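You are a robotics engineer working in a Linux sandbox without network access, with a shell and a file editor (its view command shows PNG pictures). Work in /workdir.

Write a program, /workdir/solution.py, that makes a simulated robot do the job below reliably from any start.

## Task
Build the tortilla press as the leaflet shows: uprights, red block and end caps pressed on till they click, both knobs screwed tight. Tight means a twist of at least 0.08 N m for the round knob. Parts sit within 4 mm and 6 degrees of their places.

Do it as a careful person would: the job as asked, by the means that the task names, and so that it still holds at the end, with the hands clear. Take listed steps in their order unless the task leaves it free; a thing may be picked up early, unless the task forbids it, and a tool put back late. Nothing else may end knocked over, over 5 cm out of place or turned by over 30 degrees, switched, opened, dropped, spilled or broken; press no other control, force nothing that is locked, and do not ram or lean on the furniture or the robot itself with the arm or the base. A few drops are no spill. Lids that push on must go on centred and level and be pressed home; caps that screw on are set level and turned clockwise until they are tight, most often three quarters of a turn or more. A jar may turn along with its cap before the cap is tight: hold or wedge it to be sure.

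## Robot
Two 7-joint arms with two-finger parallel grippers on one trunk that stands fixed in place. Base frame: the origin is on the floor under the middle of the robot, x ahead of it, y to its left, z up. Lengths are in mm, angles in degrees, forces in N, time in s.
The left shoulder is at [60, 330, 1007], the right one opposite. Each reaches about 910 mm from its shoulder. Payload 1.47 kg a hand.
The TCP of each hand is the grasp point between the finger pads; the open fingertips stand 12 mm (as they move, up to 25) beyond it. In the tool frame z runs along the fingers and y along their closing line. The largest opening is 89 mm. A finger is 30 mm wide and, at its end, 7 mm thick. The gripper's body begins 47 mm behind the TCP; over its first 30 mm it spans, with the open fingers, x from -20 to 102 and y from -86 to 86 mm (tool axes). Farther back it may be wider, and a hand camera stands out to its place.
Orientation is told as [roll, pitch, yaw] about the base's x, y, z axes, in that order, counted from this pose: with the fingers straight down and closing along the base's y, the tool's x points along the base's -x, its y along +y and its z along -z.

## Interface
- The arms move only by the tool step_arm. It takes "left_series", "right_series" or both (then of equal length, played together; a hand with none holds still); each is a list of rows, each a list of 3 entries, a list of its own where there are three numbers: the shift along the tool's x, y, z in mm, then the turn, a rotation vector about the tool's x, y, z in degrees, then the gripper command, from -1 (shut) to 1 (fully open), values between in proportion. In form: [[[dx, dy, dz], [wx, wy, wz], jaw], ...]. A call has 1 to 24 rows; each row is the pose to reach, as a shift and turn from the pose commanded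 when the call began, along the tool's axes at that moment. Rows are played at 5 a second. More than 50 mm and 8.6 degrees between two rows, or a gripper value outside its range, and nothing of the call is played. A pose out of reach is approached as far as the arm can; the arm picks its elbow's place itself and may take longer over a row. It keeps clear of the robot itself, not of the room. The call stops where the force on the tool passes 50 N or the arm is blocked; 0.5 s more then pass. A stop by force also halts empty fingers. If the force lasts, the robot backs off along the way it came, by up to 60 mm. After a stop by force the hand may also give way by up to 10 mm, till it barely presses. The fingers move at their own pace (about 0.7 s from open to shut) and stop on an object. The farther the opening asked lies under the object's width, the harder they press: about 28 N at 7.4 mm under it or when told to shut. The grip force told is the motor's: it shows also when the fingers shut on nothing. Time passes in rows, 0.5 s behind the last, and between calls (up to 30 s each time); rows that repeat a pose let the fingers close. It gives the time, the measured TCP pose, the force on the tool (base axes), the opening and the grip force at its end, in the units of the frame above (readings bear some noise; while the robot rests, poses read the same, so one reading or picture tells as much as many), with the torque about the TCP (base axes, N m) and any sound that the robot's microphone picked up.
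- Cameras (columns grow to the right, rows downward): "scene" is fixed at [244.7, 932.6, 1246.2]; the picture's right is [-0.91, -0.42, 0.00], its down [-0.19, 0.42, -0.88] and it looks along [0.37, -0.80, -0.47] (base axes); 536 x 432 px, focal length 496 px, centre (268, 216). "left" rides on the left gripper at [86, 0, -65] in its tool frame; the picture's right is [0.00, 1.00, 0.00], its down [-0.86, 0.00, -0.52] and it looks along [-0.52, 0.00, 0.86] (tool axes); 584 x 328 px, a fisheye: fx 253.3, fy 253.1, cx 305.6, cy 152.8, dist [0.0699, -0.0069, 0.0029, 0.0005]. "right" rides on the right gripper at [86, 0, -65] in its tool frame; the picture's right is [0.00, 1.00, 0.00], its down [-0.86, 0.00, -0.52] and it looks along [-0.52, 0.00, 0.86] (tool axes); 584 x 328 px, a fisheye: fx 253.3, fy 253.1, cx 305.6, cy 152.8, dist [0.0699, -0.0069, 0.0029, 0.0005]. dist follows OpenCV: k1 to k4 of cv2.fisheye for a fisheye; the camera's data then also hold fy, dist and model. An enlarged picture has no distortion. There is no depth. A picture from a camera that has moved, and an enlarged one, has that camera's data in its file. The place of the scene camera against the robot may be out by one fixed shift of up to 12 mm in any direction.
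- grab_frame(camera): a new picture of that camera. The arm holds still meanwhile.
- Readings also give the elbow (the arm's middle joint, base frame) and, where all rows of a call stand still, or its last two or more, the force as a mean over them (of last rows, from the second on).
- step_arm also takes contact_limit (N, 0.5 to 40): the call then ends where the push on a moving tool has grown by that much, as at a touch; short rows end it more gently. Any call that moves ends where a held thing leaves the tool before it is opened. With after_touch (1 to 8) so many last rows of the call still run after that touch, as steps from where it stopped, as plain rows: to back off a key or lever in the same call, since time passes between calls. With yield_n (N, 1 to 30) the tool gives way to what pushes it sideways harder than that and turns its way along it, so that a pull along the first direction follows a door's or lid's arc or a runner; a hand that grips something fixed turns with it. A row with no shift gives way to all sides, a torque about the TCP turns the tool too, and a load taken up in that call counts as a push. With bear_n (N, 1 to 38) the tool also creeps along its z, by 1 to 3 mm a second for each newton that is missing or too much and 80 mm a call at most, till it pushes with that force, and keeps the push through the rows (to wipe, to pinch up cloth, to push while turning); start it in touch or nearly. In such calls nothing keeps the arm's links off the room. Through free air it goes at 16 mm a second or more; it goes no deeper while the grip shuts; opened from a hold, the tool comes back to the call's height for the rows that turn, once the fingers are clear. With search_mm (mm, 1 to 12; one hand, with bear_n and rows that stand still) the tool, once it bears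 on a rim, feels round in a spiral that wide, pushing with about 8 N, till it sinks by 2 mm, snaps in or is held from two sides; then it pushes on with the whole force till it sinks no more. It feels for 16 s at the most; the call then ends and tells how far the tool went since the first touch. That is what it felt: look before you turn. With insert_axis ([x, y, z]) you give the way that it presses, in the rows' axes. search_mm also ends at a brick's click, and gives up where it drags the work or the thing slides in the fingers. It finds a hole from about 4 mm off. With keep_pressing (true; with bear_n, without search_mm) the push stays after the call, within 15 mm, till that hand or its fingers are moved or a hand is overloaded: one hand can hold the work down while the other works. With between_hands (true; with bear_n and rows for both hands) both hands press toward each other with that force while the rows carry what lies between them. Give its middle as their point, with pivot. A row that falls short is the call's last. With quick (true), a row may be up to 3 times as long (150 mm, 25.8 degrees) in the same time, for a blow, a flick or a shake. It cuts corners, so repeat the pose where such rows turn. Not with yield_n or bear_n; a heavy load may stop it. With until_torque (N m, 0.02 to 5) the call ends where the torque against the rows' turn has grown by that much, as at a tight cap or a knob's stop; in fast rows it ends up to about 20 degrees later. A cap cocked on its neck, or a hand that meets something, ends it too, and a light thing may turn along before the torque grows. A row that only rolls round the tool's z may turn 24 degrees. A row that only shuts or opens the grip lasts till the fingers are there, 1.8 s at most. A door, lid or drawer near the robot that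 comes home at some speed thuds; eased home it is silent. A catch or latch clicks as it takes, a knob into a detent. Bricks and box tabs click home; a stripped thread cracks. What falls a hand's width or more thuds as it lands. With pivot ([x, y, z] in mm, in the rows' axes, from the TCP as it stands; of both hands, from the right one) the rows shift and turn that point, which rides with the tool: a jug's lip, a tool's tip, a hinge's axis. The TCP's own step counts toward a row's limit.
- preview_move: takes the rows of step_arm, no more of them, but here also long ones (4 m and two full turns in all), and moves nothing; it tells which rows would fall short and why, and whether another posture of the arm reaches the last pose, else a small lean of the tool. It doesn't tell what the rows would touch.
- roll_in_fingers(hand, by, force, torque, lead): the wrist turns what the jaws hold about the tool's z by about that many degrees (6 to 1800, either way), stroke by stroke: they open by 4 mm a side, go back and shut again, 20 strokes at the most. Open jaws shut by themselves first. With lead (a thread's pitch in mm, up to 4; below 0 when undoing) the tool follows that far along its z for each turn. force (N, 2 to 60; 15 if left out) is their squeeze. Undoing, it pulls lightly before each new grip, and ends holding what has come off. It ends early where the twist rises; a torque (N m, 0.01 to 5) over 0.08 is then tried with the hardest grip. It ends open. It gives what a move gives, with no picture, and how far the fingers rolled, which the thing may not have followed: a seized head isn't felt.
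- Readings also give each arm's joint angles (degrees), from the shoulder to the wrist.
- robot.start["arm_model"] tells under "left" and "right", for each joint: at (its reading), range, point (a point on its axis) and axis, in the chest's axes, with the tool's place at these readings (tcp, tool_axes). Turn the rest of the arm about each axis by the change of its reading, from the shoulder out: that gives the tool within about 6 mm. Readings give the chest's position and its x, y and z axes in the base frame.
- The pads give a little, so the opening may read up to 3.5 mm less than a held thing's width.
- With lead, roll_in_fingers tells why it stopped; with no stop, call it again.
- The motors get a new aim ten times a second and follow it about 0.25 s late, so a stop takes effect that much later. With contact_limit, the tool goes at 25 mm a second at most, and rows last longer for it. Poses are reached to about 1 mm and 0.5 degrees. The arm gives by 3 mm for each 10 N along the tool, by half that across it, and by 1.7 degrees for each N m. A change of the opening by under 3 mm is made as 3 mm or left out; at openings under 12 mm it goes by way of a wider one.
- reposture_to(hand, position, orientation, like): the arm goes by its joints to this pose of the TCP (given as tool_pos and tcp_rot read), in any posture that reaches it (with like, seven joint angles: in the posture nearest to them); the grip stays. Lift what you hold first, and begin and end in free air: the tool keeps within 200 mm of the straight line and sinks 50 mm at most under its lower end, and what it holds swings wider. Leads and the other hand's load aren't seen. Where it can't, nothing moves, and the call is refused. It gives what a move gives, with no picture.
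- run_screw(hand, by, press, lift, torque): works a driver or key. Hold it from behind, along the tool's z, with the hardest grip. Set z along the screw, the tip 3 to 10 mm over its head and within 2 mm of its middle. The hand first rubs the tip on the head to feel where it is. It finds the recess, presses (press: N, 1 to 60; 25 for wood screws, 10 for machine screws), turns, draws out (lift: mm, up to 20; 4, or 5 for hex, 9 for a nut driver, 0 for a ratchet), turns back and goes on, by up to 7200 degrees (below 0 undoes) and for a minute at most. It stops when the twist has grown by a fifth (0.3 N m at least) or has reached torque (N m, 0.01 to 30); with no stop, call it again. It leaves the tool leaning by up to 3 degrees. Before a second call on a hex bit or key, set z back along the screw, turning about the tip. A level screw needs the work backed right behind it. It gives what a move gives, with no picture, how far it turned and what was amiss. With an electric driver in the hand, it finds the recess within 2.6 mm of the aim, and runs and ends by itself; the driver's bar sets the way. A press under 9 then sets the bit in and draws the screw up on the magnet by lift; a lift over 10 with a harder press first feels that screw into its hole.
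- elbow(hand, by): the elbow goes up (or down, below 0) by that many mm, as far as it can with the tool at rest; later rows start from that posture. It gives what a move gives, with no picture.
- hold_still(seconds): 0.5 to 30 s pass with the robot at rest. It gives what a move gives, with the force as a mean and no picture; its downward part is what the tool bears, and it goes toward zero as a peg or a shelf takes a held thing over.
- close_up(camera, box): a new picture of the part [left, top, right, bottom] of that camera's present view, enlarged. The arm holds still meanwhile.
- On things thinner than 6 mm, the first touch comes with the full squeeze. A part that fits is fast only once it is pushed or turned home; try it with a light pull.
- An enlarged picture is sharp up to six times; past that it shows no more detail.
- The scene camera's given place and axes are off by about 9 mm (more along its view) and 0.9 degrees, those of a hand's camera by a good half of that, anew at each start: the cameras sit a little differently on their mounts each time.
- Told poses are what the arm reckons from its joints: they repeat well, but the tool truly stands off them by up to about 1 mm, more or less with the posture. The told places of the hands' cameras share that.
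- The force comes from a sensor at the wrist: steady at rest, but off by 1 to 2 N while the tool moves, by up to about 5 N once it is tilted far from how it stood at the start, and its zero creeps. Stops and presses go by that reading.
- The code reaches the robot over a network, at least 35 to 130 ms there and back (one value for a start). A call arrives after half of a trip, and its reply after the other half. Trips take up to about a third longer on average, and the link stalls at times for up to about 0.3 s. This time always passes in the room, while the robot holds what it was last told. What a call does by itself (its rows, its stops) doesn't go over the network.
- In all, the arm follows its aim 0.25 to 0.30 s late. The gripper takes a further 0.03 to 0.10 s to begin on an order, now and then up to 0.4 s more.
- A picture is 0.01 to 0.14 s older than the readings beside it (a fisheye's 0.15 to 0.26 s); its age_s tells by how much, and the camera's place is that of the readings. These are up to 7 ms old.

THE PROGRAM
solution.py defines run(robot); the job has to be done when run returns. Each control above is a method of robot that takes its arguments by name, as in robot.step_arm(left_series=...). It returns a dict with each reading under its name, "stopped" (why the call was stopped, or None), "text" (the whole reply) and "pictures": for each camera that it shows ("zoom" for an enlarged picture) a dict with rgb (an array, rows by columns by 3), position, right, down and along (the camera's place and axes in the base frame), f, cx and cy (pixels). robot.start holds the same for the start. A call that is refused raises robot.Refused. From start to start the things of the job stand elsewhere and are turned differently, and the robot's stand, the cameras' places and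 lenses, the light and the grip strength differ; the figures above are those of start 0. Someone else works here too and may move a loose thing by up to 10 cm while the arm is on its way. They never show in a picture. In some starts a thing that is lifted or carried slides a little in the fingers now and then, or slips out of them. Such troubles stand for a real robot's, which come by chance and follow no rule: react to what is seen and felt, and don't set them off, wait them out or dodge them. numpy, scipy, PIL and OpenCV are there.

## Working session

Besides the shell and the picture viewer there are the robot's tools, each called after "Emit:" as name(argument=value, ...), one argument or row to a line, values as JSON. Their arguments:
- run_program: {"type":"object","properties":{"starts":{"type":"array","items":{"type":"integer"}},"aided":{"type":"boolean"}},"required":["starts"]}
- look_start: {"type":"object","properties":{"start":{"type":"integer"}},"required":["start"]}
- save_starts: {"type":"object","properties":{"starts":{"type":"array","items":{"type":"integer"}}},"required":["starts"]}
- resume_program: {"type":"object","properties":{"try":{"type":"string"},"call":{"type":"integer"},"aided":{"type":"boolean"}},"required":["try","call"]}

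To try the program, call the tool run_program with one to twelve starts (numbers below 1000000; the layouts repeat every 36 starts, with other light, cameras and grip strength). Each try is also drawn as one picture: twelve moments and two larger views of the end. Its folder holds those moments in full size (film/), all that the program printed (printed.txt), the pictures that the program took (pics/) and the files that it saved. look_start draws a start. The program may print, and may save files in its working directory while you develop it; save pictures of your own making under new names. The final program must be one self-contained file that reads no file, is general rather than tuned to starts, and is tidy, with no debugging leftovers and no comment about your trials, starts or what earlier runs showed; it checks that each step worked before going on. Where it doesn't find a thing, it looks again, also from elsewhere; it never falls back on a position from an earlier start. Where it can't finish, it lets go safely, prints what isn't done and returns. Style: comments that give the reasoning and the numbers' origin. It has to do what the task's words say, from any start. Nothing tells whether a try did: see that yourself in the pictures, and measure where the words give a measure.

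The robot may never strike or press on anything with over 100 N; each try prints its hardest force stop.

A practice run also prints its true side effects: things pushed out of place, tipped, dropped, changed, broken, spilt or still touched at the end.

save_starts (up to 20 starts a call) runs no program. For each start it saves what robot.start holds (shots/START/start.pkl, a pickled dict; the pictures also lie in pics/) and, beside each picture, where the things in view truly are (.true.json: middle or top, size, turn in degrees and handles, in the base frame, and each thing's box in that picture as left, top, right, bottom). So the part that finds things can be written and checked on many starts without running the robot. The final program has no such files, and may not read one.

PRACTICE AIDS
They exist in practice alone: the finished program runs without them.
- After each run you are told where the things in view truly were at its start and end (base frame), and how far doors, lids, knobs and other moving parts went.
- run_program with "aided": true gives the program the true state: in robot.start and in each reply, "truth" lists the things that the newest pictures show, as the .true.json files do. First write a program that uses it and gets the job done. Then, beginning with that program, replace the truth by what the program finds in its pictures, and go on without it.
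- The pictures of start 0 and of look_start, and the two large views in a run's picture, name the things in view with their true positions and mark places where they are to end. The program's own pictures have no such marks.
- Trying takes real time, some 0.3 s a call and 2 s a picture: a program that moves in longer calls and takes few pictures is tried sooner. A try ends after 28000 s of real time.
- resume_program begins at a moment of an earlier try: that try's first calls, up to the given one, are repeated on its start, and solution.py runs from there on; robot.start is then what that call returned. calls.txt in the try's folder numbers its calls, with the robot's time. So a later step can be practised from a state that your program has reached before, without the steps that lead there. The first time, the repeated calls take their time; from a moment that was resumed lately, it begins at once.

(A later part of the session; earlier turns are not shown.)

```bash
cd /workdir
cat dev/build.py; cat src/a_geom.py src/b_shape.py src/c_parts.py
```

```text
"""build.py [final | extra files... [checkpoint.json]]: concatenates src/*.py into solution.py"""
import sys, glob, json
args = sys.argv[1:]
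text = "".join(open(f).read() for f in sorted(glob.glob('/workdir/src/*.py')))
if args[:1] == ['final']:
    text = "".join(l for l in text.splitlines(True) if not l.rstrip().endswith('# DEBUG'))
else:
    text += open('/workdir/dev/debug.py').read() + "".join("\n\n" + open(f).read() for f in args if f.endswith('.py'))
    for f in args:
        if f.endswith('.json'):
            extra = dict(lens=dict(f=253.3, fy=253.1, cx=305.6, cy=152.8, dist=[0.0699, -0.0069, 0.0029, 0.0005]),
                         arm_model=__import__('pickle').load(open('/workdir/shots/0/start.pkl', 'rb'))['arm_model'])
            text += f"\nRESUME = ({json.load(open(f))!r}, {extra!r})\n"
open('/workdir/solution.py', 'w').write(text)
compile(text, 'solution.py', 'exec')
print(len(text.splitlines()), 'lines')
import contextlib
import copy
import functools
import itertools

import cv2
import numpy as np
from scipy.linalg import block_diag
from scipy.optimize import least_squares
from scipy.spatial.transform import Rotation

# ----------------------------------------------------------------------------
# Poses: 4 x 4 matrices, lengths in mm, angles in degrees
# ----------------------------------------------------------------------------
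X, Y, Z = AXES = np.eye(3)


def vec(*values):
    return np.array(values, float)


def unit(v):
    return v / np.maximum(np.linalg.norm(v, axis=-1, keepdims=True), 1e-9)


def turn(axis, degrees):
    return Rotation.from_rotvec(np.asarray(axis, float) * degrees, degrees=True).as_matrix()


def pose(position=(0, 0, 0), rotation=None):
    T = np.eye(4)
    T[:3, 3] = position
    if rotation is not None:
        T[:3, :3] = rotation
    return T


def inv(T):
    return pose(-T[:3, :3].T @ T[:3, 3], T[:3, :3].T)


def apply(T, points):
    return np.asarray(points, float) @ T[:3, :3].T + T[:3, 3]


def apply_each(stack, points):
    """The points under each pose of a stack."""
    return np.asarray(points, float) @ stack[:, :3, :3].transpose(0, 2, 1) + stack[:, None, :3, 3]


def shifted(T, offset):
    """T moved by an offset that is given in the outer frame."""
    return pose(offset) @ T


def nudged(T, step):
    """T moved by step[:3] and turned about its own origin by step[3:], in the outer axes."""
    return pose(T[:3, 3] + step[:3], turn(step[3:], 1) @ T[:3, :3])


def rotvec(R):
    return Rotation.from_matrix(R).as_rotvec(degrees=True)


def difference(A, B):
    """The step that nudges B into A."""
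    return np.r_[A[:3, 3] - B[:3, 3], rotvec(A[:3, :3] @ B[:3, :3].T)]


def gap(A, B):
    """Distance and angle between two poses."""
    step = difference(A, B)
    return np.linalg.norm(step[:3]), np.linalg.norm(step[3:])


def angle(a, b):
    return np.degrees(np.arccos(np.clip(unit(a) @ unit(b), -1, 1)))


def heading(v):
    return np.degrees(np.arctan2(v[1], v[0]))


def wrap(degrees):
    return (degrees + 180) % 360 - 180


def aligning(a, b):
    """The smallest rotation that takes direction a to direction b."""
    axis = np.cross(a, b)
    if np.linalg.norm(axis) < 1e-6:
        axis = np.cross(a, X if abs(unit(a)[0]) < 0.9 else Y)
    return turn(unit(axis), angle(a, b))


# ----------------------------------------------------------------------------
# Shapes: boxes and rods, with the edges and colours that a camera can see of them
# ----------------------------------------------------------------------------
PLAIN, HOLE, METAL = range(3)   # kinds of edge
COLOURS = ("wood", "yellow", "brown", "red", "black", "pale", "steel", "hole", "gaudy", "tinted")
FLAT = 1e-3                     # length of the second normal of an edge that has no second face


class Shape:
    """A rigid thing. Each edge sample is a short piece of a rounded edge: a point on the axis
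    of the rounding, the edge's direction, both faces' normals, the radius, a weight and a kind.
    Each spot is a surface point with its colour, a weight and its normal."""

    def __init__(self, name, spacing=4.0):
        self.name, self.spacing = name, spacing
        self.boxes, self.rods, self.samples, self.spots = [], [], [], []

    def line(self, a, b, n1, n2, rounding=0.0, weight=1.0, kind=PLAIN):
        length = np.linalg.norm(b - a)
        margin = min(0.25, (1.5 + rounding) / length)
        for s in np.linspace(margin, 1 - margin, max(2, int(length / self.spacing))):
            point = a + s * (b - a) - rounding * (n1 + n2)
            self.samples.append(np.r_[point, unit(b - a), n1, n2, rounding, weight, kind])

    def ring(self, centre, normal, radius, side=1.0, rounding=0.0, weight=1.0, kind=PLAIN):
        """The rim of a rod's end. A mere mark on a face has no side face, told by side = FLAT;
        a hole's rim has side = -FLAT, which points to its dark side."""
        u = unit(np.cross(normal, X if abs(normal[0]) < 0.9 else Y))
        for a in np.linspace(0, 360, max(14, int(6.3 * radius / self.spacing)), endpoint=False):
            out = turn(normal, a) @ u
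            point = centre + radius * out - rounding * (normal + side * out)
            self.samples.append(np.r_[point, np.cross(normal, out), normal, side * out, rounding, weight, kind])

    def hole(self, centre, normal, radius, weight=1.0):
        self.ring(centre, normal, radius, -FLAT, weight=weight, kind=HOLE)
        self.spot("hole", centre, normal, 4)

    def spot(self, colour, point, normal, weight=1.0):
        self.spots.append(np.r_[point, COLOURS.index(colour), weight, normal])

    def box(self, low, high, rounding=0.0, weight=1.0, colour=None):
        low, high = vec(*low), vec(*high)
        self.boxes.append((low, high))
        for k in range(3):
            i, j = (k + 1) % 3, (k + 2) % 3
            for si, sj in itertools.product((-1, 1), repeat=2) if weight else ():
                a = low.copy()
                a[i], a[j] = (low, high)[si > 0][i], (low, high)[sj > 0][j]
                self.line(a, a + AXES[k] * (high - low), si * AXES[i], sj * AXES[j], rounding, weight)
            for side, u, v in itertools.product((0, 1), (0.25, 0.75), (0.25, 0.75)) if colour else ():
                share = side * AXES[k] + u * AXES[i] + v * AXES[j]
                self.spot(colour, low + share * (high - low), (2 * side - 1) * AXES[k])

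    def rod(self, x, y, z0, z1, radius, weight=1.0, kind=PLAIN, colour=None):
        """A cylinder along z. Its two outlines are samples with no normals, one for each side."""
        self.rods.append((vec(x, y, (z0 + z1) / 2), radius, (z1 - z0) / 2))
        for z in np.linspace(z0 + 1.5, z1 - 1.5, max(3, int((z1 - z0) / self.spacing))):
            for side in (-1, 1):
                self.samples.append(np.r_[x, y, z, side * Z, np.zeros(6), radius, weight, kind])
        for share, a in itertools.product((0.3, 0.7), range(0, 360, 45)) if colour else ():
            out = turn(Z, a) @ X
            self.spot(colour, vec(x, y, z0 + share * (z1 - z0)) + radius * out, out)

    def done(self):
        self.samples = np.array(self.samples).reshape(-1, 15)
        self.spots = np.array(self.spots).reshape(-1, 8)
        corners = [low + vec(*share) * (high - low) for low, high in self.boxes
                   for share in itertools.product((0, 1), repeat=3)]
        corners += [centre + turn(Z, a) @ vec(radius, 0, side * half) for centre, radius, half in self.rods
                    for a in range(0, 360, 30) for side in (-1, 1)]
        self.corners = np.array(corners)
        self.core = np.array([low + share * (high - low) for low, high in self.boxes for share in (0.3, 0.5, 0.7)]
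                             + [centre for centre, _, _ in self.rods])
        self.middle = (self.corners.min(0) + self.corners.max(0)) / 2
        self.radius = np.linalg.norm(self.corners - self.middle, axis=1).max()
        return self

    def distance(self, points):
        """Signed distance from the surface, below 0 inside."""
        offsets = [np.abs(points - (low + high) / 2) - (high - low) / 2 for low, high in self.boxes]
        for centre, radius, half in self.rods:
            d = points - centre
            offsets.append(np.stack([np.hypot(d[..., 0], d[..., 1]) - radius, np.abs(d[..., 2]) - half], -1))
        return np.min([np.linalg.norm(np.maximum(q, 0), axis=-1) + np.minimum(q.max(-1), 0) for q in offsets], 0)

    def hides(self, points, eye, grow):
        """Which points have some of the shape, grown by so many mm, between them and the eye."""
        ray = eye - points
        ray = np.where(np.abs(ray) < 1e-9, 1e-9, ray)
        hidden = np.zeros(len(points), bool)
        for low, high in self.boxes:
            t0, t1 = (low - grow - points) / ray, (high + grow - points) / ray
            hidden |= np.maximum(np.minimum(t0, t1).max(1), 0) < np.minimum(np.maximum(t0, t1).min(1), 1)
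        for centre, radius, half in self.rods:
            d = points - centre
            a = (ray[:, :2] ** 2).sum(1)
            nearest = -(d[:, :2] * ray[:, :2]).sum(1) / a
            square = nearest ** 2 - ((d[:, :2] ** 2).sum(1) - (radius + grow) ** 2) / a
            chord = np.sqrt(np.maximum(square, 0))
            t0, t1 = (-half - grow - d[:, 2]) / ray[:, 2], (half + grow - d[:, 2]) / ray[:, 2]
            enter = np.maximum(np.maximum(nearest - chord, np.minimum(t0, t1)), 0)
            hidden |= (square > 0) & (enter < np.minimum(np.minimum(nearest + chord, np.maximum(t0, t1)), 1))
        return hidden

    def seen_spots(self, eye):
        facing = (self.spots[:, 5:] * unit(eye - self.spots[:, :3])).sum(1) > 0.3
        return self.spots[facing & ~self.hides(self.spots[:, :3], eye, -0.9)]

    def edges(self, eye):
        """The edge samples that an eye sees: points, directions, weights, kinds and second normals."""
        s = self.samples
        axis, along, n1, n2, radius = s[:, :3], s[:, 3:6], s[:, 6:9], s[:, 9:12], s[:, 12:13]
        sight = unit(eye - axis)
        f1, f2 = (n1 * sight).sum(1), (n2 * sight).sum(1)
        outward = unit(np.cross(along, sight))
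        outward *= np.where(((n1 + n2) * outward).sum(1) < 0, -1, 1)[:, None]
        crease = (f1 > 0.05) & (f2 > 0.05)
        points = axis + radius * np.where(crease[:, None], unit(n1 + n2), outward)
        # Between two faces of one colour an edge is faint and its highlight wanders.
        weight = s[:, 13] * np.where(crease, 0.4, 1.0)
        seen = (~n1.any(1) | (np.maximum(f1, f2) > 0.15)) & ~self.hides(points, eye, -0.9)
        seen &= np.abs((along * sight).sum(1)) < 0.95
        return points[seen], along[seen], weight[seen], s[seen, 14], n2[seen]


# ----------------------------------------------------------------------------
# The kit. All sizes were measured on enlarged pictures of the parts.
# The press frame lies in the middle of the base's top, x toward the tall posts.
# As the leaflet shows, the pins go in along +y, from the side of the plate's stud.
# ----------------------------------------------------------------------------
BASE_HEIGHT = 34.0
MORTISE_DEPTH = 22.0
HINGE_X = 105.0                 # the cheeks stand at -105, the posts at +105
CHEEK_Y, POST_Y = 32.0, 25.0    # middles of the mortises
PLATE_HINGE_Z, LEVER_HINGE_Z = 27.2, 71.2


def kit_part(shape, colour, symmetry, rests, holds, grams, perches=()):
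    """symmetry: how many turns about z leave it the same. rests: its directions that can point up
    while it lies safely; perches: those in which it may be found, but is not to be set down.
    holds: (closing axis, width, points to grip about) for the fingers."""
    shape.colour, shape.rests, shape.perches, shape.holds, shape.grams = colour, rests, perches, holds, grams
    shape.twins = [pose(rotation=turn(Z, 360 * k / symmetry)) for k in range(symmetry)]
    return shape.done()


def make_base():
    s = Shape("base", 5)
    s.box((-140, -85, -BASE_HEIGHT), (140, 85, 0), weight=0.6)
    for x, y in ((-HINGE_X, CHEEK_Y), (-HINGE_X, -CHEEK_Y), (HINGE_X, POST_Y), (HINGE_X, -POST_Y)):
        for side in (-1, 1):
            s.line(vec(x - 18.4, y + side * 9.4, 0), vec(x + 18.4, y + side * 9.4, 0), Z, -side * FLAT * Y, 0, 2, HOLE)
            s.line(vec(x + side * 18.4, y - 9.4, 0), vec(x + side * 18.4, y + 9.4, 0), Z, -side * FLAT * X, 0, 2, HOLE)
    s.ring(vec(0, 0, 0.2), Z, 68, FLAT)
    for a in range(0, 360, 30):
        s.spot("pale", turn(Z, a) @ vec(55, 0, 0), Z)
    return kit_part(s, "wood", 1, [Z], [], 1000)


def make_upright(name, length, hole_z):
    """Origin in the middle; the hole is at the +z end and runs along y."""
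    s = Shape(name, 3)
    s.box((-18, -9, -length / 2), (18, 9, length / 2), 1.0, colour="brown")
    for side in (-1, 1):
        s.hole(vec(0, side * 9, hole_z + MORTISE_DEPTH - length / 2), side * Y, 5.9)
    # Held 45 mm or more over its foot, it can go 10 mm into the mortise with the fingers clear.
    points = [vec(0, 0, z - length / 2) for z in np.arange(length - 12, 20, -11)]
    perches = [Z, -Z, turn(Z, 30) @ Y, turn(Z, -30) @ Y]     # on end, or propped on the edge of a board
    return kit_part(s, "brown", 2, [Y, X], [(X, 36, points), (Y, 18, points)], 0.42 * length, perches)


def add_stud(s, x, y, z):
    s.rod(x, y, z, z + 11, 3, kind=METAL, colour="steel")
    s.ring(vec(x, y, z + 11), Z, 3, rounding=0.6, kind=METAL)
    s.spot("steel", vec(x, y, z + 11), Z, 6)


def make_plate():
    """Origin in the middle of the underside; the rib's tongue points along -x."""
    s = Shape("plate", 5)
    s.box((-75, -75, 0), (75, 75, 14), 0.5, colour="wood")
    s.box((-120, -22, 14), (60, 22, 38), 0.7, colour="wood")
    s.hole(vec(-15, 0, 38), Z, 5.4, 2)
    for side in (-1, 1):
        s.hole(vec(-HINGE_X, side * 22, PLATE_HINGE_Z), side * Y, 5.7)
    add_stud(s, 45, -53, 14)
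    # Slab and rib together balance at x = -11.
    return kit_part(s, "wood", 1, [Z], [(Y, 44, [vec(-11, 0, 26)])], 300)


def make_lever():
    """Origin in the middle of the bar; the hole is at the +x end."""
    s = Shape("lever", 5)
    s.box((-127.5, -15, -13), (127.5, 15, 13), 1.0, colour="wood")
    for side in (-1, 1):
        s.hole(vec(112.5, side * 15, 0), side * Y, 5.9)
    add_stud(s, -110.3, 0, 13)
    points = [vec(x, 0, 0) for x in (0, -20, 20)]
    return kit_part(s, "wood", 1, [Z], [(Y, 30, points), (Z, 26, points)], 120, [Y, -Y])


def make_block():
    """Origin at the root of its peg. It can balance on the peg, or tip over it to one side."""
    s = Shape("block", 3)
    s.box((-28, -16, 0), (28, 16, 20), 1.0, colour="red")
    s.rod(0, 0, -13, 0, 5, 0.5)
    perches = [Z, turn(X, -48) @ Z, turn(Y, 29) @ Z]
    holds = [(Y, 32, [vec(x, 0, 10) for x in (0, -14, 14)]), (X, 56, [vec(0, 0, 10)])]
    return kit_part(s, "red", 2, [-Z, Y, X], holds, 25, perches)


def make_pin(name, length):
    """Origin under the head; the shaft runs along +z."""
    s = Shape(name, 2.5)
    s.box((-10, -10, -16), (10, 10, 0), 1.5, colour="black")
    s.rod(0, 0, 0, length, 5, kind=METAL, colour="steel")
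    s.ring(vec(0, 0, length), Z, 5, rounding=1, weight=2, kind=METAL)
    points = [vec(0, 0, z) for z in (-10, -14, -18, -22)]
    return kit_part(s, "black", 4, [X], [(X, 20, points)], 60)


def make_cap():
    """Origin at the mouth of its bore; the body lies along +z."""
    s = Shape("cap", 2)
    s.box((-10, -10, 0), (10, 10, 18), 1.0, colour="red")
    s.hole(vec(0, 0, 0), -Z, 5.5)
    points = [vec(0, 0, z) for z in (10, 14, 18, 22)]
    return kit_part(s, "red", 4, [X, Z, -Z], [(X, 20, points)], 8)


def make_knob():
    """Origin at the mouth of its thread. On its side it leans on head and foot, 17 degrees off level."""
    s = Shape("knob", 2)
    s.rod(0, 0, 0, 15, 9, colour="brown")
    s.rod(0, 0, 19, 30, 15, colour="brown")
    s.rods[-1] = (vec(0, 0, 24.5), 15, 7.5)     # the solid head includes its cone and its rounded top
    s.ring(vec(0, 0, 0), -Z, 9)
    s.ring(vec(0, 0, 19), -Z, 15)
    s.ring(vec(0, 0, 32), Z, 15, rounding=3)
    s.hole(vec(0, 0, 0), -Z, 3.3, 0.5)
    s.spot("brown", vec(0, 0, 32), Z, 4)
    # Held with a corner of the pads, it can be taken and laid down by a hand that leans far.
    holds = [(X, width, [vec(0, y, z) for y in (0, -9, 9)]) for width, z in ((30, 25), (18, 7))]
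    return kit_part(s, "brown", 24, [Z, -Z, turn(X, -73) @ Z], holds, 10)


def make_board(name, fittings):
    """A 330 x 240 mm tray, origin in the middle of its top, with its low frames and rests."""
    s = Shape(name, 8)
    s.box((-165, -120, -10), (165, 120, 0), 1.0)
    for x, y in itertools.product(np.linspace(-150, 150, 7), np.linspace(-105, 105, 5)):
        s.spot("yellow", vec(x, y, 0), Z)
    for x, y, length, width, height in fittings:
        s.box((x - length / 2, y - width / 2, 0), (x + length / 2, y + width / 2, height), weight=2)
    return kit_part(s, "yellow", 1, [Z], [], 0)


def make_leaflet():
    """An A3 card that leans back by 27 degrees; z runs up along it from the middle of its lower edge."""
    s = Shape("leaflet", 12)
    s.box((0, -210, 0), (3, 210, 297), weight=0)
    s.box((3, -210, 26), (50, 210, 297), weight=0)      # the stand behind it
    s.line(vec(0, -210, 0), vec(0, 210, 0), -X, -Z)
    for side in (-1, 1):    # only its lower part is in the pictures that look down on the table
        s.line(vec(0, side * 210, 0), vec(0, side * 210, 110), -X, side * Y, weight=2)
    for y in np.linspace(-200, 200, 11):
        s.spot("pale", vec(0, y, 5), -X)
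        s.spot("pale", vec(0, y, 14), -X)
        s.spot("tinted", vec(-12, y, -6), -X, 2)    # the table before it
    return kit_part(s, "pale", 1, [turn(Y, -27) @ Z], [], 0)


def make_clutter():
    """A column of space over a spot where gloves or a cloth lie; they are about 100 mm high."""
    s = Shape("clutter")
    s.box((-20, -20, 0), (20, 20, 100), weight=0)
    return kit_part(s, "gaudy", 1, [Z], [], 0)


LEAFLET, CLUTTER = make_leaflet(), make_clutter()
BASE, PLATE, LEVER, BLOCK, CAP, KNOB = make_base(), make_plate(), make_lever(), make_block(), make_cap(), make_knob()
CHEEK = make_upright("cheek", 68, PLATE_HINGE_Z)
POST = make_upright("post", 112, LEVER_HINGE_Z)
LONG_PIN, SHORT_PIN = make_pin("long pin", 94), make_pin("short pin", 80)
PLATE_BOARD = make_board("plate board", [(-125, 5, 28, 45, 10), (-125, 75, 28, 45, 10), (90, -87, 56, 32, 16)])
LEVER_BOARD = make_board("lever board", [(130, 88, 28, 45, 10), (130, 19, 28, 45, 10),
                                         (27, 88, 7, 28, 5), (26, 34, 7, 28, 5)])

KIT = {PLATE: 1, LEVER: 1, LONG_PIN: 1, SHORT_PIN: 1, POST: 2, CHEEK: 2, BLOCK: 1, KNOB: 2, CAP: 2}    # largest first

# Where each part belongs, in the press frame.
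ALONG_PIN = turn(X, -90)
SEATS = {CHEEK: [pose((-HINGE_X, y, 34 - MORTISE_DEPTH)) for y in (CHEEK_Y, -CHEEK_Y)],
         POST: [pose((HINGE_X, y, 56 - MORTISE_DEPTH)) for y in (POST_Y, -POST_Y)],
         PLATE: [pose()],
         LONG_PIN: [pose((-HINGE_X, -CHEEK_Y - 9, PLATE_HINGE_Z), ALONG_PIN)],
         BLOCK: [pose((-15, 0, 38))],
         LEVER: [pose((HINGE_X - 112.5, 0, LEVER_HINGE_Z))],
         SHORT_PIN: [pose((HINGE_X, -POST_Y - 9, LEVER_HINGE_Z), ALONG_PIN)],
         CAP: [pose((HINGE_X, POST_Y + 9, LEVER_HINGE_Z), ALONG_PIN), pose((-HINGE_X, CHEEK_Y + 9, PLATE_HINGE_Z), ALONG_PIN)],
         KNOB: [pose((45, -53, 14)), pose((HINGE_X - 112.5 - 110.3, 0, LEVER_HINGE_Z + 13))]}
HINGES = {PLATE: vec(-HINGE_X, 0, PLATE_HINGE_Z), LEVER: vec(112.5, 0, 0)}     # in their own frames
# How far from its seat each part begins to enter; the pins do so by their length.
ENTRY = {CHEEK: MORTISE_DEPTH, POST: MORTISE_DEPTH, PLATE: 32, LEVER: 32, BLOCK: 13, CAP: 12, KNOB: 11}


# ----------------------------------------------------------------------------
# The hand, in the tool frame, measured on pictures from the other hand
# ----------------------------------------------------------------------------
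CAMERA_MOUNT = pose((86, 0, -65), np.array([Y, unit(vec(-0.855, 0, -0.519)), unit(vec(-0.519, 0, 0.855))]).T)
FULL_OPENING = 88.8


def tip_reach(opening):
    """How far the fingertips stand beyond the TCP: they swing on 55 mm links."""
    return np.sqrt(55 ** 2 - (opening / 2 - 8.9) ** 2) - 30


def knuckle(opening):
    """(y, z) of the outer corner of a finger's linkage."""
    table = (0, 22, 53, 89)
    return np.interp(opening, table, (52, 63, 76, 87)), np.interp(opening, table, (-37, -43, -52, -68))


def hand_shape(opening, whole=False):
    """The parts of the hand that stand in its own camera's view; or the whole of it, with camera and wrist."""
    s, half, tip = Shape("hand"), opening / 2, tip_reach(opening)
    for side in (-1, 1):
        for x, y0, y1, z0, z1 in ((15, 0, 7, -40, 0), (8, 7, 13, -45, -7), (14, 3, 20, -75, -39), (12, 15, 45, -75, -48)):
            low, high = sorted((side * (half + y0), side * (half + y1)))
            s.box((-x, low, tip + z0), (x, high, tip + z1), weight=0)
    s.box((-25, -55, -150), (19, 55, -49), weight=0)
    if whole:
        s.box((-30, -55, -150), (30, 55, -52), weight=0)
        s.box((70, -18, -95), (110, 18, -52), weight=0)
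        s.box((-55, -20, -150), (80, 20, -88), weight=0)
        s.box((-42, -42, -330), (42, 42, -150), weight=0)
    return s.done()


def make_fingertips():
    """The outline of the open pads as the hand's own camera sees it: the tip and the far side of each."""
    s, half, tip = Shape("fingertips", 1.5), FULL_OPENING / 2, tip_reach(FULL_OPENING) - 2.1
    for side in (-1, 1):
        s.line(vec(-10, side * half, tip), vec(10, side * half, tip), -side * Y, -FLAT * Z, kind=HOLE)
        s.line(vec(-14.5, side * half, tip - 5), vec(-14.5, side * half, tip - 22), -side * Y, FLAT * X, kind=HOLE)
        s.box((-14, side * (half + 3) - 2, tip - 40), (14, side * (half + 3) + 2, tip - 1), weight=0)
    return s.done()


FINGERTIPS = make_fingertips()


def hand_balls(opening):
    """The hand as balls: x, y, z, radius, and the share of a safety margin that each needs.
    The pads are known best and have to come closest."""
    half, tip = opening / 2, tip_reach(opening)
    corner_y, corner_z = knuckle(opening)
    finger = [(x, half + 3.5, tip - z, 3.5, 0) for x in (-11.5, -4, 4, 11.5) for z in (3.5, 11, 19, 27, 36)]
    finger += [(0, half + 6.5, tip - z, 6.5, 0.1) for z in (13, 22, 31, 40)]
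    finger += [(x, half + y, tip - z, 7.5, 0.2) for x in (-6, 6) for y, z in ((12, 46), (21, 53), (29, 60))]
    finger += [(0, corner_y - 8, corner_z - 2, 9, 0.4), (0, (corner_y + half + 21) / 2, (corner_z + tip - 62) / 2, 9, 0.4)]
    balls = finger + [(x, -y, z, r, share) for x, y, z, r, share in finger]
    balls += [(x, y, -59, 13, 0.4) for x in (-8, 15) for y in (-40, -20, 0, 20, 40)]
    balls += [(0, y, z, r, 1) for y in (-25, 0, 25) for z, r in ((-85, 30), (-120, 36))]
    balls += [(-43, 0, z, 20, 1) for z in (-112, -138)]
    balls += [(90, 0, -72, 21, 0.6), (68, 0, -94, 11, 1), (50, 0, -108, 11, 1)]
    balls += [(0, 0, z, 43, 1) for z in (-160, -195, -230, -260)]
    return np.array(balls)
```

```bash
cd /workdir; cat src/d_vision.py src/e_arm.py
```

```text
# ----------------------------------------------------------------------------
# Pictures, and fitting a shape's edges to them
# ----------------------------------------------------------------------------
class View:
    """An enlarged picture of a hand's camera: a plain pinhole picture."""

    def __init__(self, picture, arm):
        self.arm, self.opening = arm, arm.opening  # DEBUG
        self.arm, self.tool = arm, arm.pose
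        self.hands = [(hand_shape(arm.opening), arm.pose), (hand_shape(arm.other.opening, True), arm.other.pose)]
        axes = np.array([picture["right"], picture["down"], picture["along"]], float).T
        self.camera = pose(picture["position"], Rotation.from_matrix(axes).as_matrix()) @ arm.mount_error
        self.told = self.camera @ inv(arm.mount_error)  # DEBUG
        self.focal, self.centre = picture["f"], vec(picture["cx"], picture["cy"]) - 0.5
        self.rgb = np.asarray(picture["rgb"])
        self.size = vec(*self.rgb.shape[1::-1])

    def project(self, points):
        q = apply(inv(self.camera), points)
        return q[..., :2] / np.maximum(q[..., 2:], 1) * self.focal + self.centre

    def shows(self, points, border=3, screens=()):
        """Which points are in the picture and behind neither a hand nor one of the screens."""
        uv, eye = self.project(points), self.camera[:3, 3]
        seen = ((uv > border) & (uv < self.size - 1 - border)).all(1)
        seen[seen] = in_sight(points[seen], eye, self.hands, 1.5) & in_sight(points[seen], eye, screens)
        return seen

    def blurred(self, sigma):
        return blur(self, round(2 * np.log2(sigma)))

    def colours(self):
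        """How well each pixel matches each of COLOURS, 0 to 255. The camera's cast is taken out with the
        white of the base's disc, and brightness is told against the wood in the picture. The hue, from
        red (0) to yellow (1), stays the same under the white sheen that glossy faces take on."""
        r, g, b = (self.blurred(1) / self.arm.white).transpose(2, 0, 1) + 1
        hue, vivid = (g - b) / np.maximum(r - b, 3), (r - b) / r
        wood = ramp(hue, 0.4, 0.47) * ramp(vivid, 0.12, 0.22)
        bright = r / (np.median(r[wood > 0.8]) if (wood > 0.8).mean() > 0.03 else 125)
        hole_width = 2 * int(0.04 * self.focal) + 1     # a 12 mm hole, from 150 mm or farther
        around = cv2.morphologyEx(r, cv2.MORPH_CLOSE, np.ones((hole_width, hole_width), np.uint8))
        pale = ramp(vivid, 0.22, 0.12) * ramp(bright, 0.42, 0.6)
        maps = {"wood": wood * ramp(vivid, 0.56, 0.46) * ramp(bright, 0.6, 0.85),
                "yellow": ramp(hue, 0.54, 0.59) * ramp(vivid, 0.33, 0.42),
                "brown": ramp(hue, 0.47, 0.41) * ramp(bright, 0.95, 0.75) * ramp(vivid, 0.02, 0.12)
                         * np.maximum(ramp(hue, 0.12, 0.2), ramp(vivid, 0.5, 0.35)),
                "red": ramp(hue, 0.24, 0.16) * ramp(vivid, 0.25, 0.42) * ramp(bright, 0.3, 0.5),
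                "black": ramp(vivid, 0.25, 0.14) * ramp(bright, 0.6, 0.42),
                "pale": pale, "steel": ramp(vivid, 0.26, 0.14),
                "hole": ramp(r / around, 0.8, 0.55), "gaudy": ramp(vivid, 0.6, 0.68), "tinted": wood}
        return (255 * np.dstack([maps[name] for name in COLOURS])).astype(np.uint8)


@functools.lru_cache(12)     # a fit takes three degrees of blur, from up to four pictures
def blur(view, level):
    return cv2.GaussianBlur(view.rgb.astype(np.float32), (0, 0), 2 ** (level / 2))


def in_sight(points, eye, screens, grow=-0.3):
    """Which points have none of the screens, each a shape and its pose, between them and the eye."""
    seen = np.ones(len(points), bool)
    for shape, T in screens:
        back = inv(T)
        seen[seen] = ~shape.hides(apply(back, points[seen]), apply(back, eye), grow)
    return seen


def ramp(x, nought, one):
    return np.clip((x - nought) / (one - nought), 0, 1)


def sample(image, uv):
    uv = np.clip(uv, -1e4, 1e4).astype(np.float32)
    return cv2.remap(image, uv[..., 0], uv[..., 1], cv2.INTER_LINEAR, borderMode=cv2.BORDER_REPLICATE)


def contrast(slope):
    """The strength of a relative change of colour. Shadows change only the brightness, so hue counts more."""
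    bright = slope.mean(-1, keepdims=True)
    return np.sqrt(bright[..., 0] ** 2 + 4 * ((slope - bright) ** 2).sum(-1))


class Body:
    """A rigid group of (shape, place) that is to be fitted. Its pose T may be off by spread: three lengths
    and three angles, along and about the given axes. screens: what may stand before it.
    views: pictures of its own, in place of the common ones."""

    def __init__(self, members, T, spread, screens=(), axes=AXES, views=()):
        self.members, self.start, self.T, self.screens, self.views = members, T, T, list(screens), views
        both = block_diag(axes, axes)
        self.prior = both @ np.diag(1 / np.square(spread)) @ both.T
        self.score = 0.0    # the share of its visible edges that were found, 0 to 1

    def edges(self, eye):
        """What an eye sees of its edges, in its own frame: points, directions, weights, kinds and second normals."""
        placed, columns = [(shape, self.T @ place) for shape, place in self.members], []
        for k, (shape, place) in enumerate(self.members):
            points, along, weight, kind, inward = shape.edges(apply(inv(placed[k][1]), eye))
            seen = in_sight(apply(placed[k][1], points), eye, self.screens + placed[:k] + placed[k + 1:])
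            R = place[:3, :3].T
            columns.append([c[seen] for c in (apply(place, points), along @ R, weight, kind, inward @ R)])
        return [np.concatenate(c) for c in zip(*columns)]

    def spots(self, eye):
        """What an eye sees of its coloured spots, in its own frame: points, colours and weights."""
        placed, rows = [(shape, self.T @ place) for shape, place in self.members], []
        for k, (shape, place) in enumerate(self.members):
            spots = shape.seen_spots(apply(inv(placed[k][1]), eye))
            spots = spots[in_sight(apply(placed[k][1], spots[:, :3]), eye, placed[:k] + placed[k + 1:])]
            rows.append(np.c_[apply(place, spots[:, :3]), spots[:, 3:5]])
        return np.concatenate(rows)

    def doubt(self, eye, hand, origin, radius):
        """The covariance of its pose at the origin that a picture of the edges round there would leave.
        Faults of the shapes do not average out, so a picture is taken as 12 readings of 0.3 mm."""
        points, along, weight = self.edges(eye)[:3]
        points, along = apply(self.T, points), along @ self.T[:3, :3].T
        weight = weight * (np.linalg.norm(np.cross(points - origin, unit(eye - origin)), axis=1) < radius)
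        weight *= in_sight(points, eye, [hand], 1.5)
        across = unit(np.cross(along, eye - points))
        J = np.c_[across, np.radians(np.cross(points - origin, across))]
        return np.linalg.inv(J.T @ (J * weight[:, None]) * 12 / max(weight.sum(), 40) / 0.3 ** 2 + np.eye(6) / 100)


class Crossings:
    """What a picture shows across each visible edge sample of a body, within span mm."""

    def __init__(self, view, body, span):
        self.view, self.body, T = view, body, body.T
        columns = body.edges(view.camera[:3, 3])
        seen = view.shows(apply(T, columns[0]), 4)
        self.points, along, self.weight, kind, inward = (c[seen] for c in columns)
        if not len(self.points):
            return
        self.scale = view.focal / max(np.median(apply(inv(view.camera) @ T, self.points)[:, 2]), 60)
        step = max(1.0, span * self.scale / 9)
        count = min(9, np.ceil(span * self.scale) + 2)
        self.steps = step * np.arange(-count, count + 1)
        self.uv = view.project(apply(T, self.points))
        tangent = unit(view.project(apply(T, self.points + along)) - self.uv)
        self.normal = np.c_[-tangent[:, 1], tangent[:, 0]]
        image = view.blurred(max(0.8, 0.6 * step))
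        across = np.r_[self.steps[0] - step, self.steps, self.steps[-1] + step]
        line = self.uv[:, None] + across[None, :, None] * self.normal[:, None]
        colours = np.mean([sample(image, line + k * tangent[:, None]) for k in (-3, -1.5, 0, 1.5, 3)], 0)
        slope = (colours[:, 2:] - colours[:, :-2]) / (colours[:, 2:] + colours[:, :-2] + 40)
        strength = contrast(slope)
        # A shiny rod has bright streaks of its own, so only its change from grey to wood counts.
        strength[kind == METAL] = 1.5 * np.abs(slope[..., 0] - slope[..., 2])[kind == METAL]
        darker = np.sign(((view.project(apply(T, self.points + unit(inward))) - self.uv) * self.normal).sum(1))
        strength[(kind == HOLE)[:, None] & (slope.mean(-1) * darker[:, None] > 0)] *= 0.2
        before, after = np.roll(strength, 1, 1), np.roll(strength, -1, 1)
        is_peak = (strength >= before) & (strength > after)
        is_peak[:, [0, -1]] = False
        self.peaks = self.steps + step * np.clip(0.5 * (before - after) / np.minimum(before + after - 2 * strength, -1e-9), -1, 1)
        # Grain and noise give about 0.01, the faintest true edges 0.02, dark parts 0.1 and more.
        self.merit = is_peak * strength ** 2 / (strength ** 2 + 0.025 ** 2) * (0.6 + 0.4 * strength / strength.max(1, keepdims=True).clip(1e-6))

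    def match(self, spread):
        """For each sample, the way in mm to the best edge within about spread mm, and that edge's merit."""
        now = ((self.view.project(apply(self.body.T, self.points)) - self.uv) * self.normal).sum(1)
        ways = (self.peaks - now[:, None]) / self.scale
        merit = self.merit * np.exp(-0.5 * (ways / max(spread, 1 / self.scale)) ** 2)
        rows, best = np.arange(len(now)), merit.argmax(1)
        return ways[rows, best], merit[rows, best]

    def slopes(self):
        """How each sample moves across its edge with a nudge of the body, and with one of the camera."""
        camera, T = self.view.camera, self.body.T
        world = apply(T, self.points)
        q = apply(inv(camera), world)
        g = np.c_[self.normal, -(self.normal * q[:, :2]).sum(1) / q[:, 2]] * self.view.focal / self.scale / q[:, 2:]
        outer = g @ camera[:3, :3].T
        return np.c_[outer, np.radians(np.cross(world - T[:3, 3], outer))], -np.c_[g, np.radians(np.cross(q, g))]


def fit_all(bodies, views, spans, shaky=()):
    """Moves the bodies till their edges lie on those in the views, looking within ever smaller spans.
    shaky: pairs of some views and a spread by which their camera may be off its told pose, the same in all of them;
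    it is moved too. Returns those moves, in the cameras' axes."""
    priors = [body.prior for body in bodies] + [np.diag(1 / np.square(spread)) for _, spread in shaky]
    moves = [np.eye(4) for _ in shaky]
    for span in spans:
        sets = [Crossings(view, body, span) for body in bodies for view in body.views or views]
        sets = [c for c in sets if len(c.points) > 5]
        for share in (0.6, 0.45, 0.3, 0.3):
            H = block_diag(*priors)
            b = -H @ np.ravel([difference(body.T, body.start) for body in bodies] + [difference(T, np.eye(4)) for T in moves])
            for c in sets:
                way, merit = c.match(share * span)
                # Errors of neighbouring samples go together: a picture is worth about 40 readings of 0.25 mm.
                w = c.weight * merit / (1 + (way / (0.3 * span)) ** 2) * min(1, 40 / c.weight.sum()) / 0.25 ** 2
                by_body, by_camera = c.slopes()
                J = np.hstack([by_body * (c.body is body) for body in bodies] + [by_camera * (c.view in group) for group, _ in shaky])
                H, b = H + J.T @ (J * w[:, None]), b + J.T @ (w * way)
            steps = np.linalg.solve(H, b).reshape(-1, 6)
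            for body, step in zip(bodies, steps):
                body.T = nudged(body.T, step)
            for k, step in enumerate(steps[len(bodies):]):
                moves[k] = moves[k] @ nudged(np.eye(4), step)
                for view in shaky[k][0]:
                    view.camera = view.camera @ nudged(np.eye(4), step)
    for body in bodies:
        own = [c for c in sets if c.body is body]
        body.score = sum(c.weight @ c.match(0.5 * spans[-1])[1] for c in own) / max(sum(c.weight.sum() for c in own), 1)
    return moves


def each_shaky(views, mm=1.0):
    """An arm stands about 1 mm and 0.2 degrees off its told pose, differently in each posture."""
    return [([view], (mm, mm, mm, 0.2, 0.2, 0.2)) for view in views]


def fit(members, T, views, spread, spans=(6, 3, 1.5), screens=()):
    """Fits one body. Returns its score and its pose."""
    body = Body(members, T, spread, screens)
    fit_all([body], views, spans)
    return body.score, body.T


def best_of(results):
    return max(results, key=lambda result: result[0])


def alone(shape):
    return [(shape, np.eye(4))]


# ----------------------------------------------------------------------------
# The arms
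# ----------------------------------------------------------------------------
DOWN = np.diag([-1.0, 1.0, -1.0])   # the tool's axes at roll, pitch and yaw 0
UPPER_ARM, FOREARM = 297.7, 351.2   # these four lengths are those of robot.start["arm_model"]
WRIST_BACK, WRIST_ASIDE = 247.0, 76.0
WRIST_RADIUS = 52.0
MARGIN = 12.0   # kept round the bulky parts of the hand, which are modelled roughly


class Trouble(Exception):
    """A step did not work out."""


def hand_rotation(twist, swing=(0, 0, 0)):
    """The fingers down and turned by twist about the vertical, then swung by a level rotation vector."""
    return turn(swing, 1) @ turn(Z, twist) @ DOWN


def twist_and_swing(R):
    swing = aligning(-Z, R[:, 2])
    return heading(swing.T @ R @ DOWN @ X), rotvec(swing)


class Arm:
    def __init__(self, link, side):
        self.link, self.side = link, side
        self.sign = 1 if side == "left" else -1
        start = link.robot.start
        self.model, self.chest = start["arm_model"][side], pose(start["chest position"], np.array(start["chest axes"]).T)
        self.shoulder = apply(self.chest, self.model["point"][0])
        self.lens = {key: start["pictures"][side][key] for key in ("f", "fy", "cx", "cy", "dist")}
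        self.picture_size = start["pictures"][side]["rgb"].shape[1::-1]
        self.mount_error = np.eye(4)
        self.white = np.float32([1.07, 1.02, 0.91])     # warm daylight, until the disc has been seen
        self.asked_opening = FULL_OPENING
        self.held, self.in_hand, self.width = None, None, 0.0   # a Thing, its pose in the tool frame, the opening
        self.taken_from = None
        self.busy = False

    def reading(self, name):
        return np.array(self.link.last[f"{self.side}_{name}"], float)

    @property
    def pose(self):
        R = Rotation.from_euler("xyz", self.reading("tcp_rot"), degrees=True).as_matrix()
        return pose(self.reading("tool_pos"), R @ DOWN)

    @property
    def opening(self):
        return float(self.reading("opening"))

    @property
    def force(self):
        return self.reading("contact_force")

    @property
    def roll(self):
        return -self.sign * self.reading("joint angles")[6]

    @property
    def other(self):
        return self.link.arms[self.sign > 0]

    def distance(self, points):
        """How far each point is from this hand, its forearm and what it holds; roughly, for the other hand to keep clear."""
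        hand = [(0, 0, -25, 30), (0, 0, -110, 60), (0, 0, -170, 48), (0, 0, -220, 48), (0, 0, -270, 48), (90, 0, -72, 24), (55, 0, -100, 20)]
        finger = [(self.opening / 2 + 3, tip_reach(self.opening) - 18, 24), (self.opening / 2 + 22, -55, 26), (30, -55, 38)]
        hand = np.array(hand + [(0, side * y, z, radius) for y, z, radius in finger for side in (-1, 1)], float)
        wrist = apply(self.links(self.reading("joint angles"))[5], self.model["point"][5])
        centres = np.r_[apply(self.pose, hand[:, :3]), np.linspace(wrist, self.reading("elbow"), 7)]
        radii = np.r_[hand[:, 3], np.full(7, WRIST_RADIUS)]
        distances = [np.linalg.norm(points - centre, axis=-1) - radius for centre, radius in zip(centres, radii)]
        if self.held:
            distances.append(self.held.shape.distance(apply(inv(self.held.T), points.reshape(-1, 3))).reshape(points.shape[:-1]))
        return np.min(distances, 0)

    def balls(self, tools, opening):
        """The hand and its wrist as balls, for a stack of tool poses: the centres, and the radii with their margins."""
        balls = hand_balls(opening)
        centres = np.concatenate([apply_each(tools, balls[:, :3]), self.posture(tools)[2][:, None]], 1)
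        return centres, np.r_[balls[:, 3] + MARGIN * balls[:, 4], WRIST_RADIUS + MARGIN]

    def swept(self, poses):
        """The same along a path, with the outline of what the hand holds."""
        tools = np.array(poses)
        centres, radii = self.balls(tools, max(self.opening, self.asked_opening))
        if self.held:
            outline = apply(self.in_hand, np.r_[self.held.shape.corners, self.held.shape.samples[::3, :3]])
            centres, radii = np.concatenate([centres, apply_each(tools, outline)], 1), np.r_[radii, np.zeros(len(outline))]
        return centres, radii

    def passes(self, poses):
        """Whether a path keeps off the other arm, or at least comes no nearer to it."""
        path = [self.pose] + [P for A, B in itertools.pairwise([self.pose, *poses]) for P in line_poses(A, B, 15)]
        centres, radii = self.swept(path)
        room = (self.other.distance(centres) - radii).min(1)
        return room.min() > min(room[0] - 1, -3)    # both hands are modelled some mm too large

    def posture(self, tools):
        """For a stack of tool poses: the share of the arm's length needed, the last joint's angle
        (about the tool's z, 0 with the camera away from the shoulder) and the wrist's place."""
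        z, hub = tools[..., :3, 2], tools[..., :3, 3] - WRIST_BACK * tools[..., :3, 2]
        out = hub - self.shoulder
        ahead = unit(np.cross(z, np.cross(Z, out)))
        wrist = hub - WRIST_ASIDE * ahead
        stretch = np.linalg.norm(wrist - self.shoulder, axis=-1) / (UPPER_ARM + FOREARM)
        x = tools[..., :3, 0]
        return stretch, np.degrees(np.arctan2((np.cross(ahead, x) * z).sum(-1), (ahead * x).sum(-1))), wrist

    def links(self, angles):
        """How each link stands at these joint angles, against the model."""
        model = self.model
        turns = turn(unit(np.array(model["axis"])), (angles - model["at"])[:, None])
        joints = [pose(point - R @ point, R) for point, R in zip(np.array(model["point"]), turns)]
        return list(itertools.accumulate(joints, np.matmul, initial=self.chest))

    def tool_at(self, angles):
        """The tool's pose at these joint angles, to about 6 mm."""
        return self.links(angles)[-1] @ pose(self.model["tcp"], np.array(self.model["tool_axes"]).T)

    def angles_for(self, T):
        """Joint angles that reach T with the elbow up and all joints well inside their ranges, or None."""
        low, high = np.array(self.model["range"]).T
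        easy = vec(-self.sign * heading(T[:3, 3] - self.shoulder), 10, 0, 100, 0, 70, 0)
        weights = 1 / vec(600, 900, 400, 3000, 1000, 1500, 3000)

        def misfit(angles):
            tight = np.maximum(np.maximum(low + 25 - angles, angles - high + 25), 0)
            return np.r_[difference(self.tool_at(angles), T) * (0.1, 0.1, 0.1, 0.5, 0.5, 0.5), (angles - easy) * weights, tight / 60]

        fits = [least_squares(misfit, easy + (0, 0, 0, 0, 0, bend, roll), bounds=(low + 3, high - 3), max_nfev=40)
                for bend in (0, -90) for roll in (-120, 0, 120)]
        best = min(fits, key=lambda result: result.cost)
        return best.x if np.abs(best.fun[:6]).max() < 0.5 else None

    def within_reach(self, T):
        """T, drawn level toward the shoulder if it needs over 95 % of the arm's length."""
        while self.posture(T)[0] > 0.95:
            T = shifted(T, 4 * unit((self.shoulder - self.posture(T)[2]) * (1, 1, 0.3)))
        return T

    def rows(self, poses):
        local = [inv(self.pose) @ T for T in poses]
        jaw = float(np.clip(2 * self.asked_opening / FULL_OPENING - 1, -1, 1))
        return [[T[:3, 3].tolist(), rotvec(T[:3, :3]).tolist(), jaw] for T in local]

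    def follow(self, poses, **options):
        """Plays poses, one a row, and tells why the arm stopped short, if it did."""
        for k in range(0, len(poses), 22):
            chunk = list(poses[k:k + 22])
            # The arm ends a little off its aim; a row more keeps the first step of a call legal.
            chunk = line_poses(self.pose, chunk[0], 49, 8.4) + chunk[1:]
            if len(chunk) > 24:
                return "it fell short"
            stopped = self.link.call("step_arm", **{self.side + "_series": self.rows(chunk)}, **options)["stopped"]
            self.check_hold()
            if stopped:
                return stopped
        return None

    def move(self, T, step=45, **options):
        return self.follow(line_poses(self.pose, T, step), **options)

    def shift(self, offset, step=45, **options):
        return self.move(shifted(self.pose, offset), step, **options)

    def stay(self, count=1, **options):
        return self.link.call("step_arm", **{self.side + "_series": self.rows([self.pose] * count)}, **options)

    def grip(self, opening):
        self.asked_opening = opening
        self.stay()

    def check_hold(self):
        """Held parts are 18 mm wide at least, and the fingers shut as soon as one is gone."""
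        if self.held and self.opening < self.width - 4:
            thing, self.held = self.held, None
            thing.sure = False
            raise Trouble(f"the {thing.shape.name} slipped out of the fingers")

    def reaches(self, poses):
        """Whether the arm, from its present posture, can follow these poses."""
        kept = [poses[k] for k in np.unique(np.linspace(0, len(poses) - 1, 24).round().astype(int))]
        return "fall short" not in self.link.call("preview_move", **{self.side + "_series": self.rows(kept)})["text"]

    @property
    def contorted(self):
        """The arm picks its elbow's place as it goes, and in time winds its first and third joints against each other."""
        angles = np.abs(self.reading("joint angles"))
        return angles[0] > 125 or angles[2] > 100 or angles[4] > 135 or self.reading("elbow")[2] < self.shoulder[2]

    def reposture(self, T, angles):
        """Goes to T by the joints, in the posture nearest to the angles; tells whether there was a way."""
        orientation = Rotation.from_matrix(T[:3, :3] @ DOWN).as_euler("xyz", degrees=True).tolist()
        try:
            self.link.call("reposture_to", hand=self.side, position=T[:3, 3].tolist(), orientation=orientation, like=angles.tolist())
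        except Trouble:
            return False
        self.check_hold()
        return True

    def look(self, point, radius):
        """An enlarged picture of so many mm around a point."""
        if self.link.moved:     # a picture is up to 0.26 s old, and the arm settles for some tenths more
            self.link.call("hold_still", seconds=0.5)
        q = apply(inv(self.pose @ CAMERA_MOUNT @ self.mount_error), point)
        x, y = q[:2] / max(q[2], 30)
        half = float(np.clip(radius * np.linalg.norm(q) / max(q[2], 30) ** 2, 0.2, 0.9))
        # The picture comes square, as wide as the box, so a flat box can reach past the fisheye's top.
        lens = self.lens
        K = np.array([[lens["f"], 0, lens["cx"]], [0, lens["fy"], lens["cy"]], [0, 0, 1]])
        ends = cv2.fisheye.distortPoints(np.array([[[x - half, y], [x + half, y]]]), K, vec(*lens["dist"]))[0]
        width, height = self.picture_size
        left = int(np.clip(ends[0, 0], 0, width - 60))
        right = int(np.clip(ends[1, 0], left + 60, width))
        row = int(np.clip(ends[:, 1].mean(), 8, height - 8))
        reply = self.link.call("close_up", camera=self.side, box=[left, row - 8, right, row + 8])
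        return View(reply["pictures"]["zoom"], self)


def line_poses(A, B, step, degrees=8.0):
    """Even steps from A to B, without A."""
    way = difference(B, A)
    count = int(max(1, np.ceil(np.linalg.norm(way[:3]) / step), np.ceil(np.linalg.norm(way[3:]) / degrees)))
    return [nudged(A, way * k / count) for k in range(1, count + 1)]


class Link:
    """Makes the calls and keeps the newest readings."""

    def __init__(self, robot):
        self.robot, self.last, self.moved = robot, robot.start, False
        self.clicks = 0
        self.arms = [Arm(self, "left"), Arm(self, "right")]

    def call(self, name, **arguments):
        try:
            reply = getattr(self.robot, name)(**arguments)
        except self.robot.Refused as refusal:
            log("REFUSED", name, refusal)  # DEBUG
            raise Trouble(f"{name} was refused: {refusal}") from refusal
        if "left_tool_pos" in reply:
            self.last = reply
            for arm in self.arms:
                if arm.held:
                    arm.held.T = arm.pose @ arm.in_hand
        if name != "preview_move":
            self.moved = name not in ("hold_still", "close_up")
        self.clicks += any(line.startswith("heard") and "snap" in line for line in reply["text"].splitlines())
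        trace_call(self, name, arguments, reply)  # DEBUG
        return reply
```

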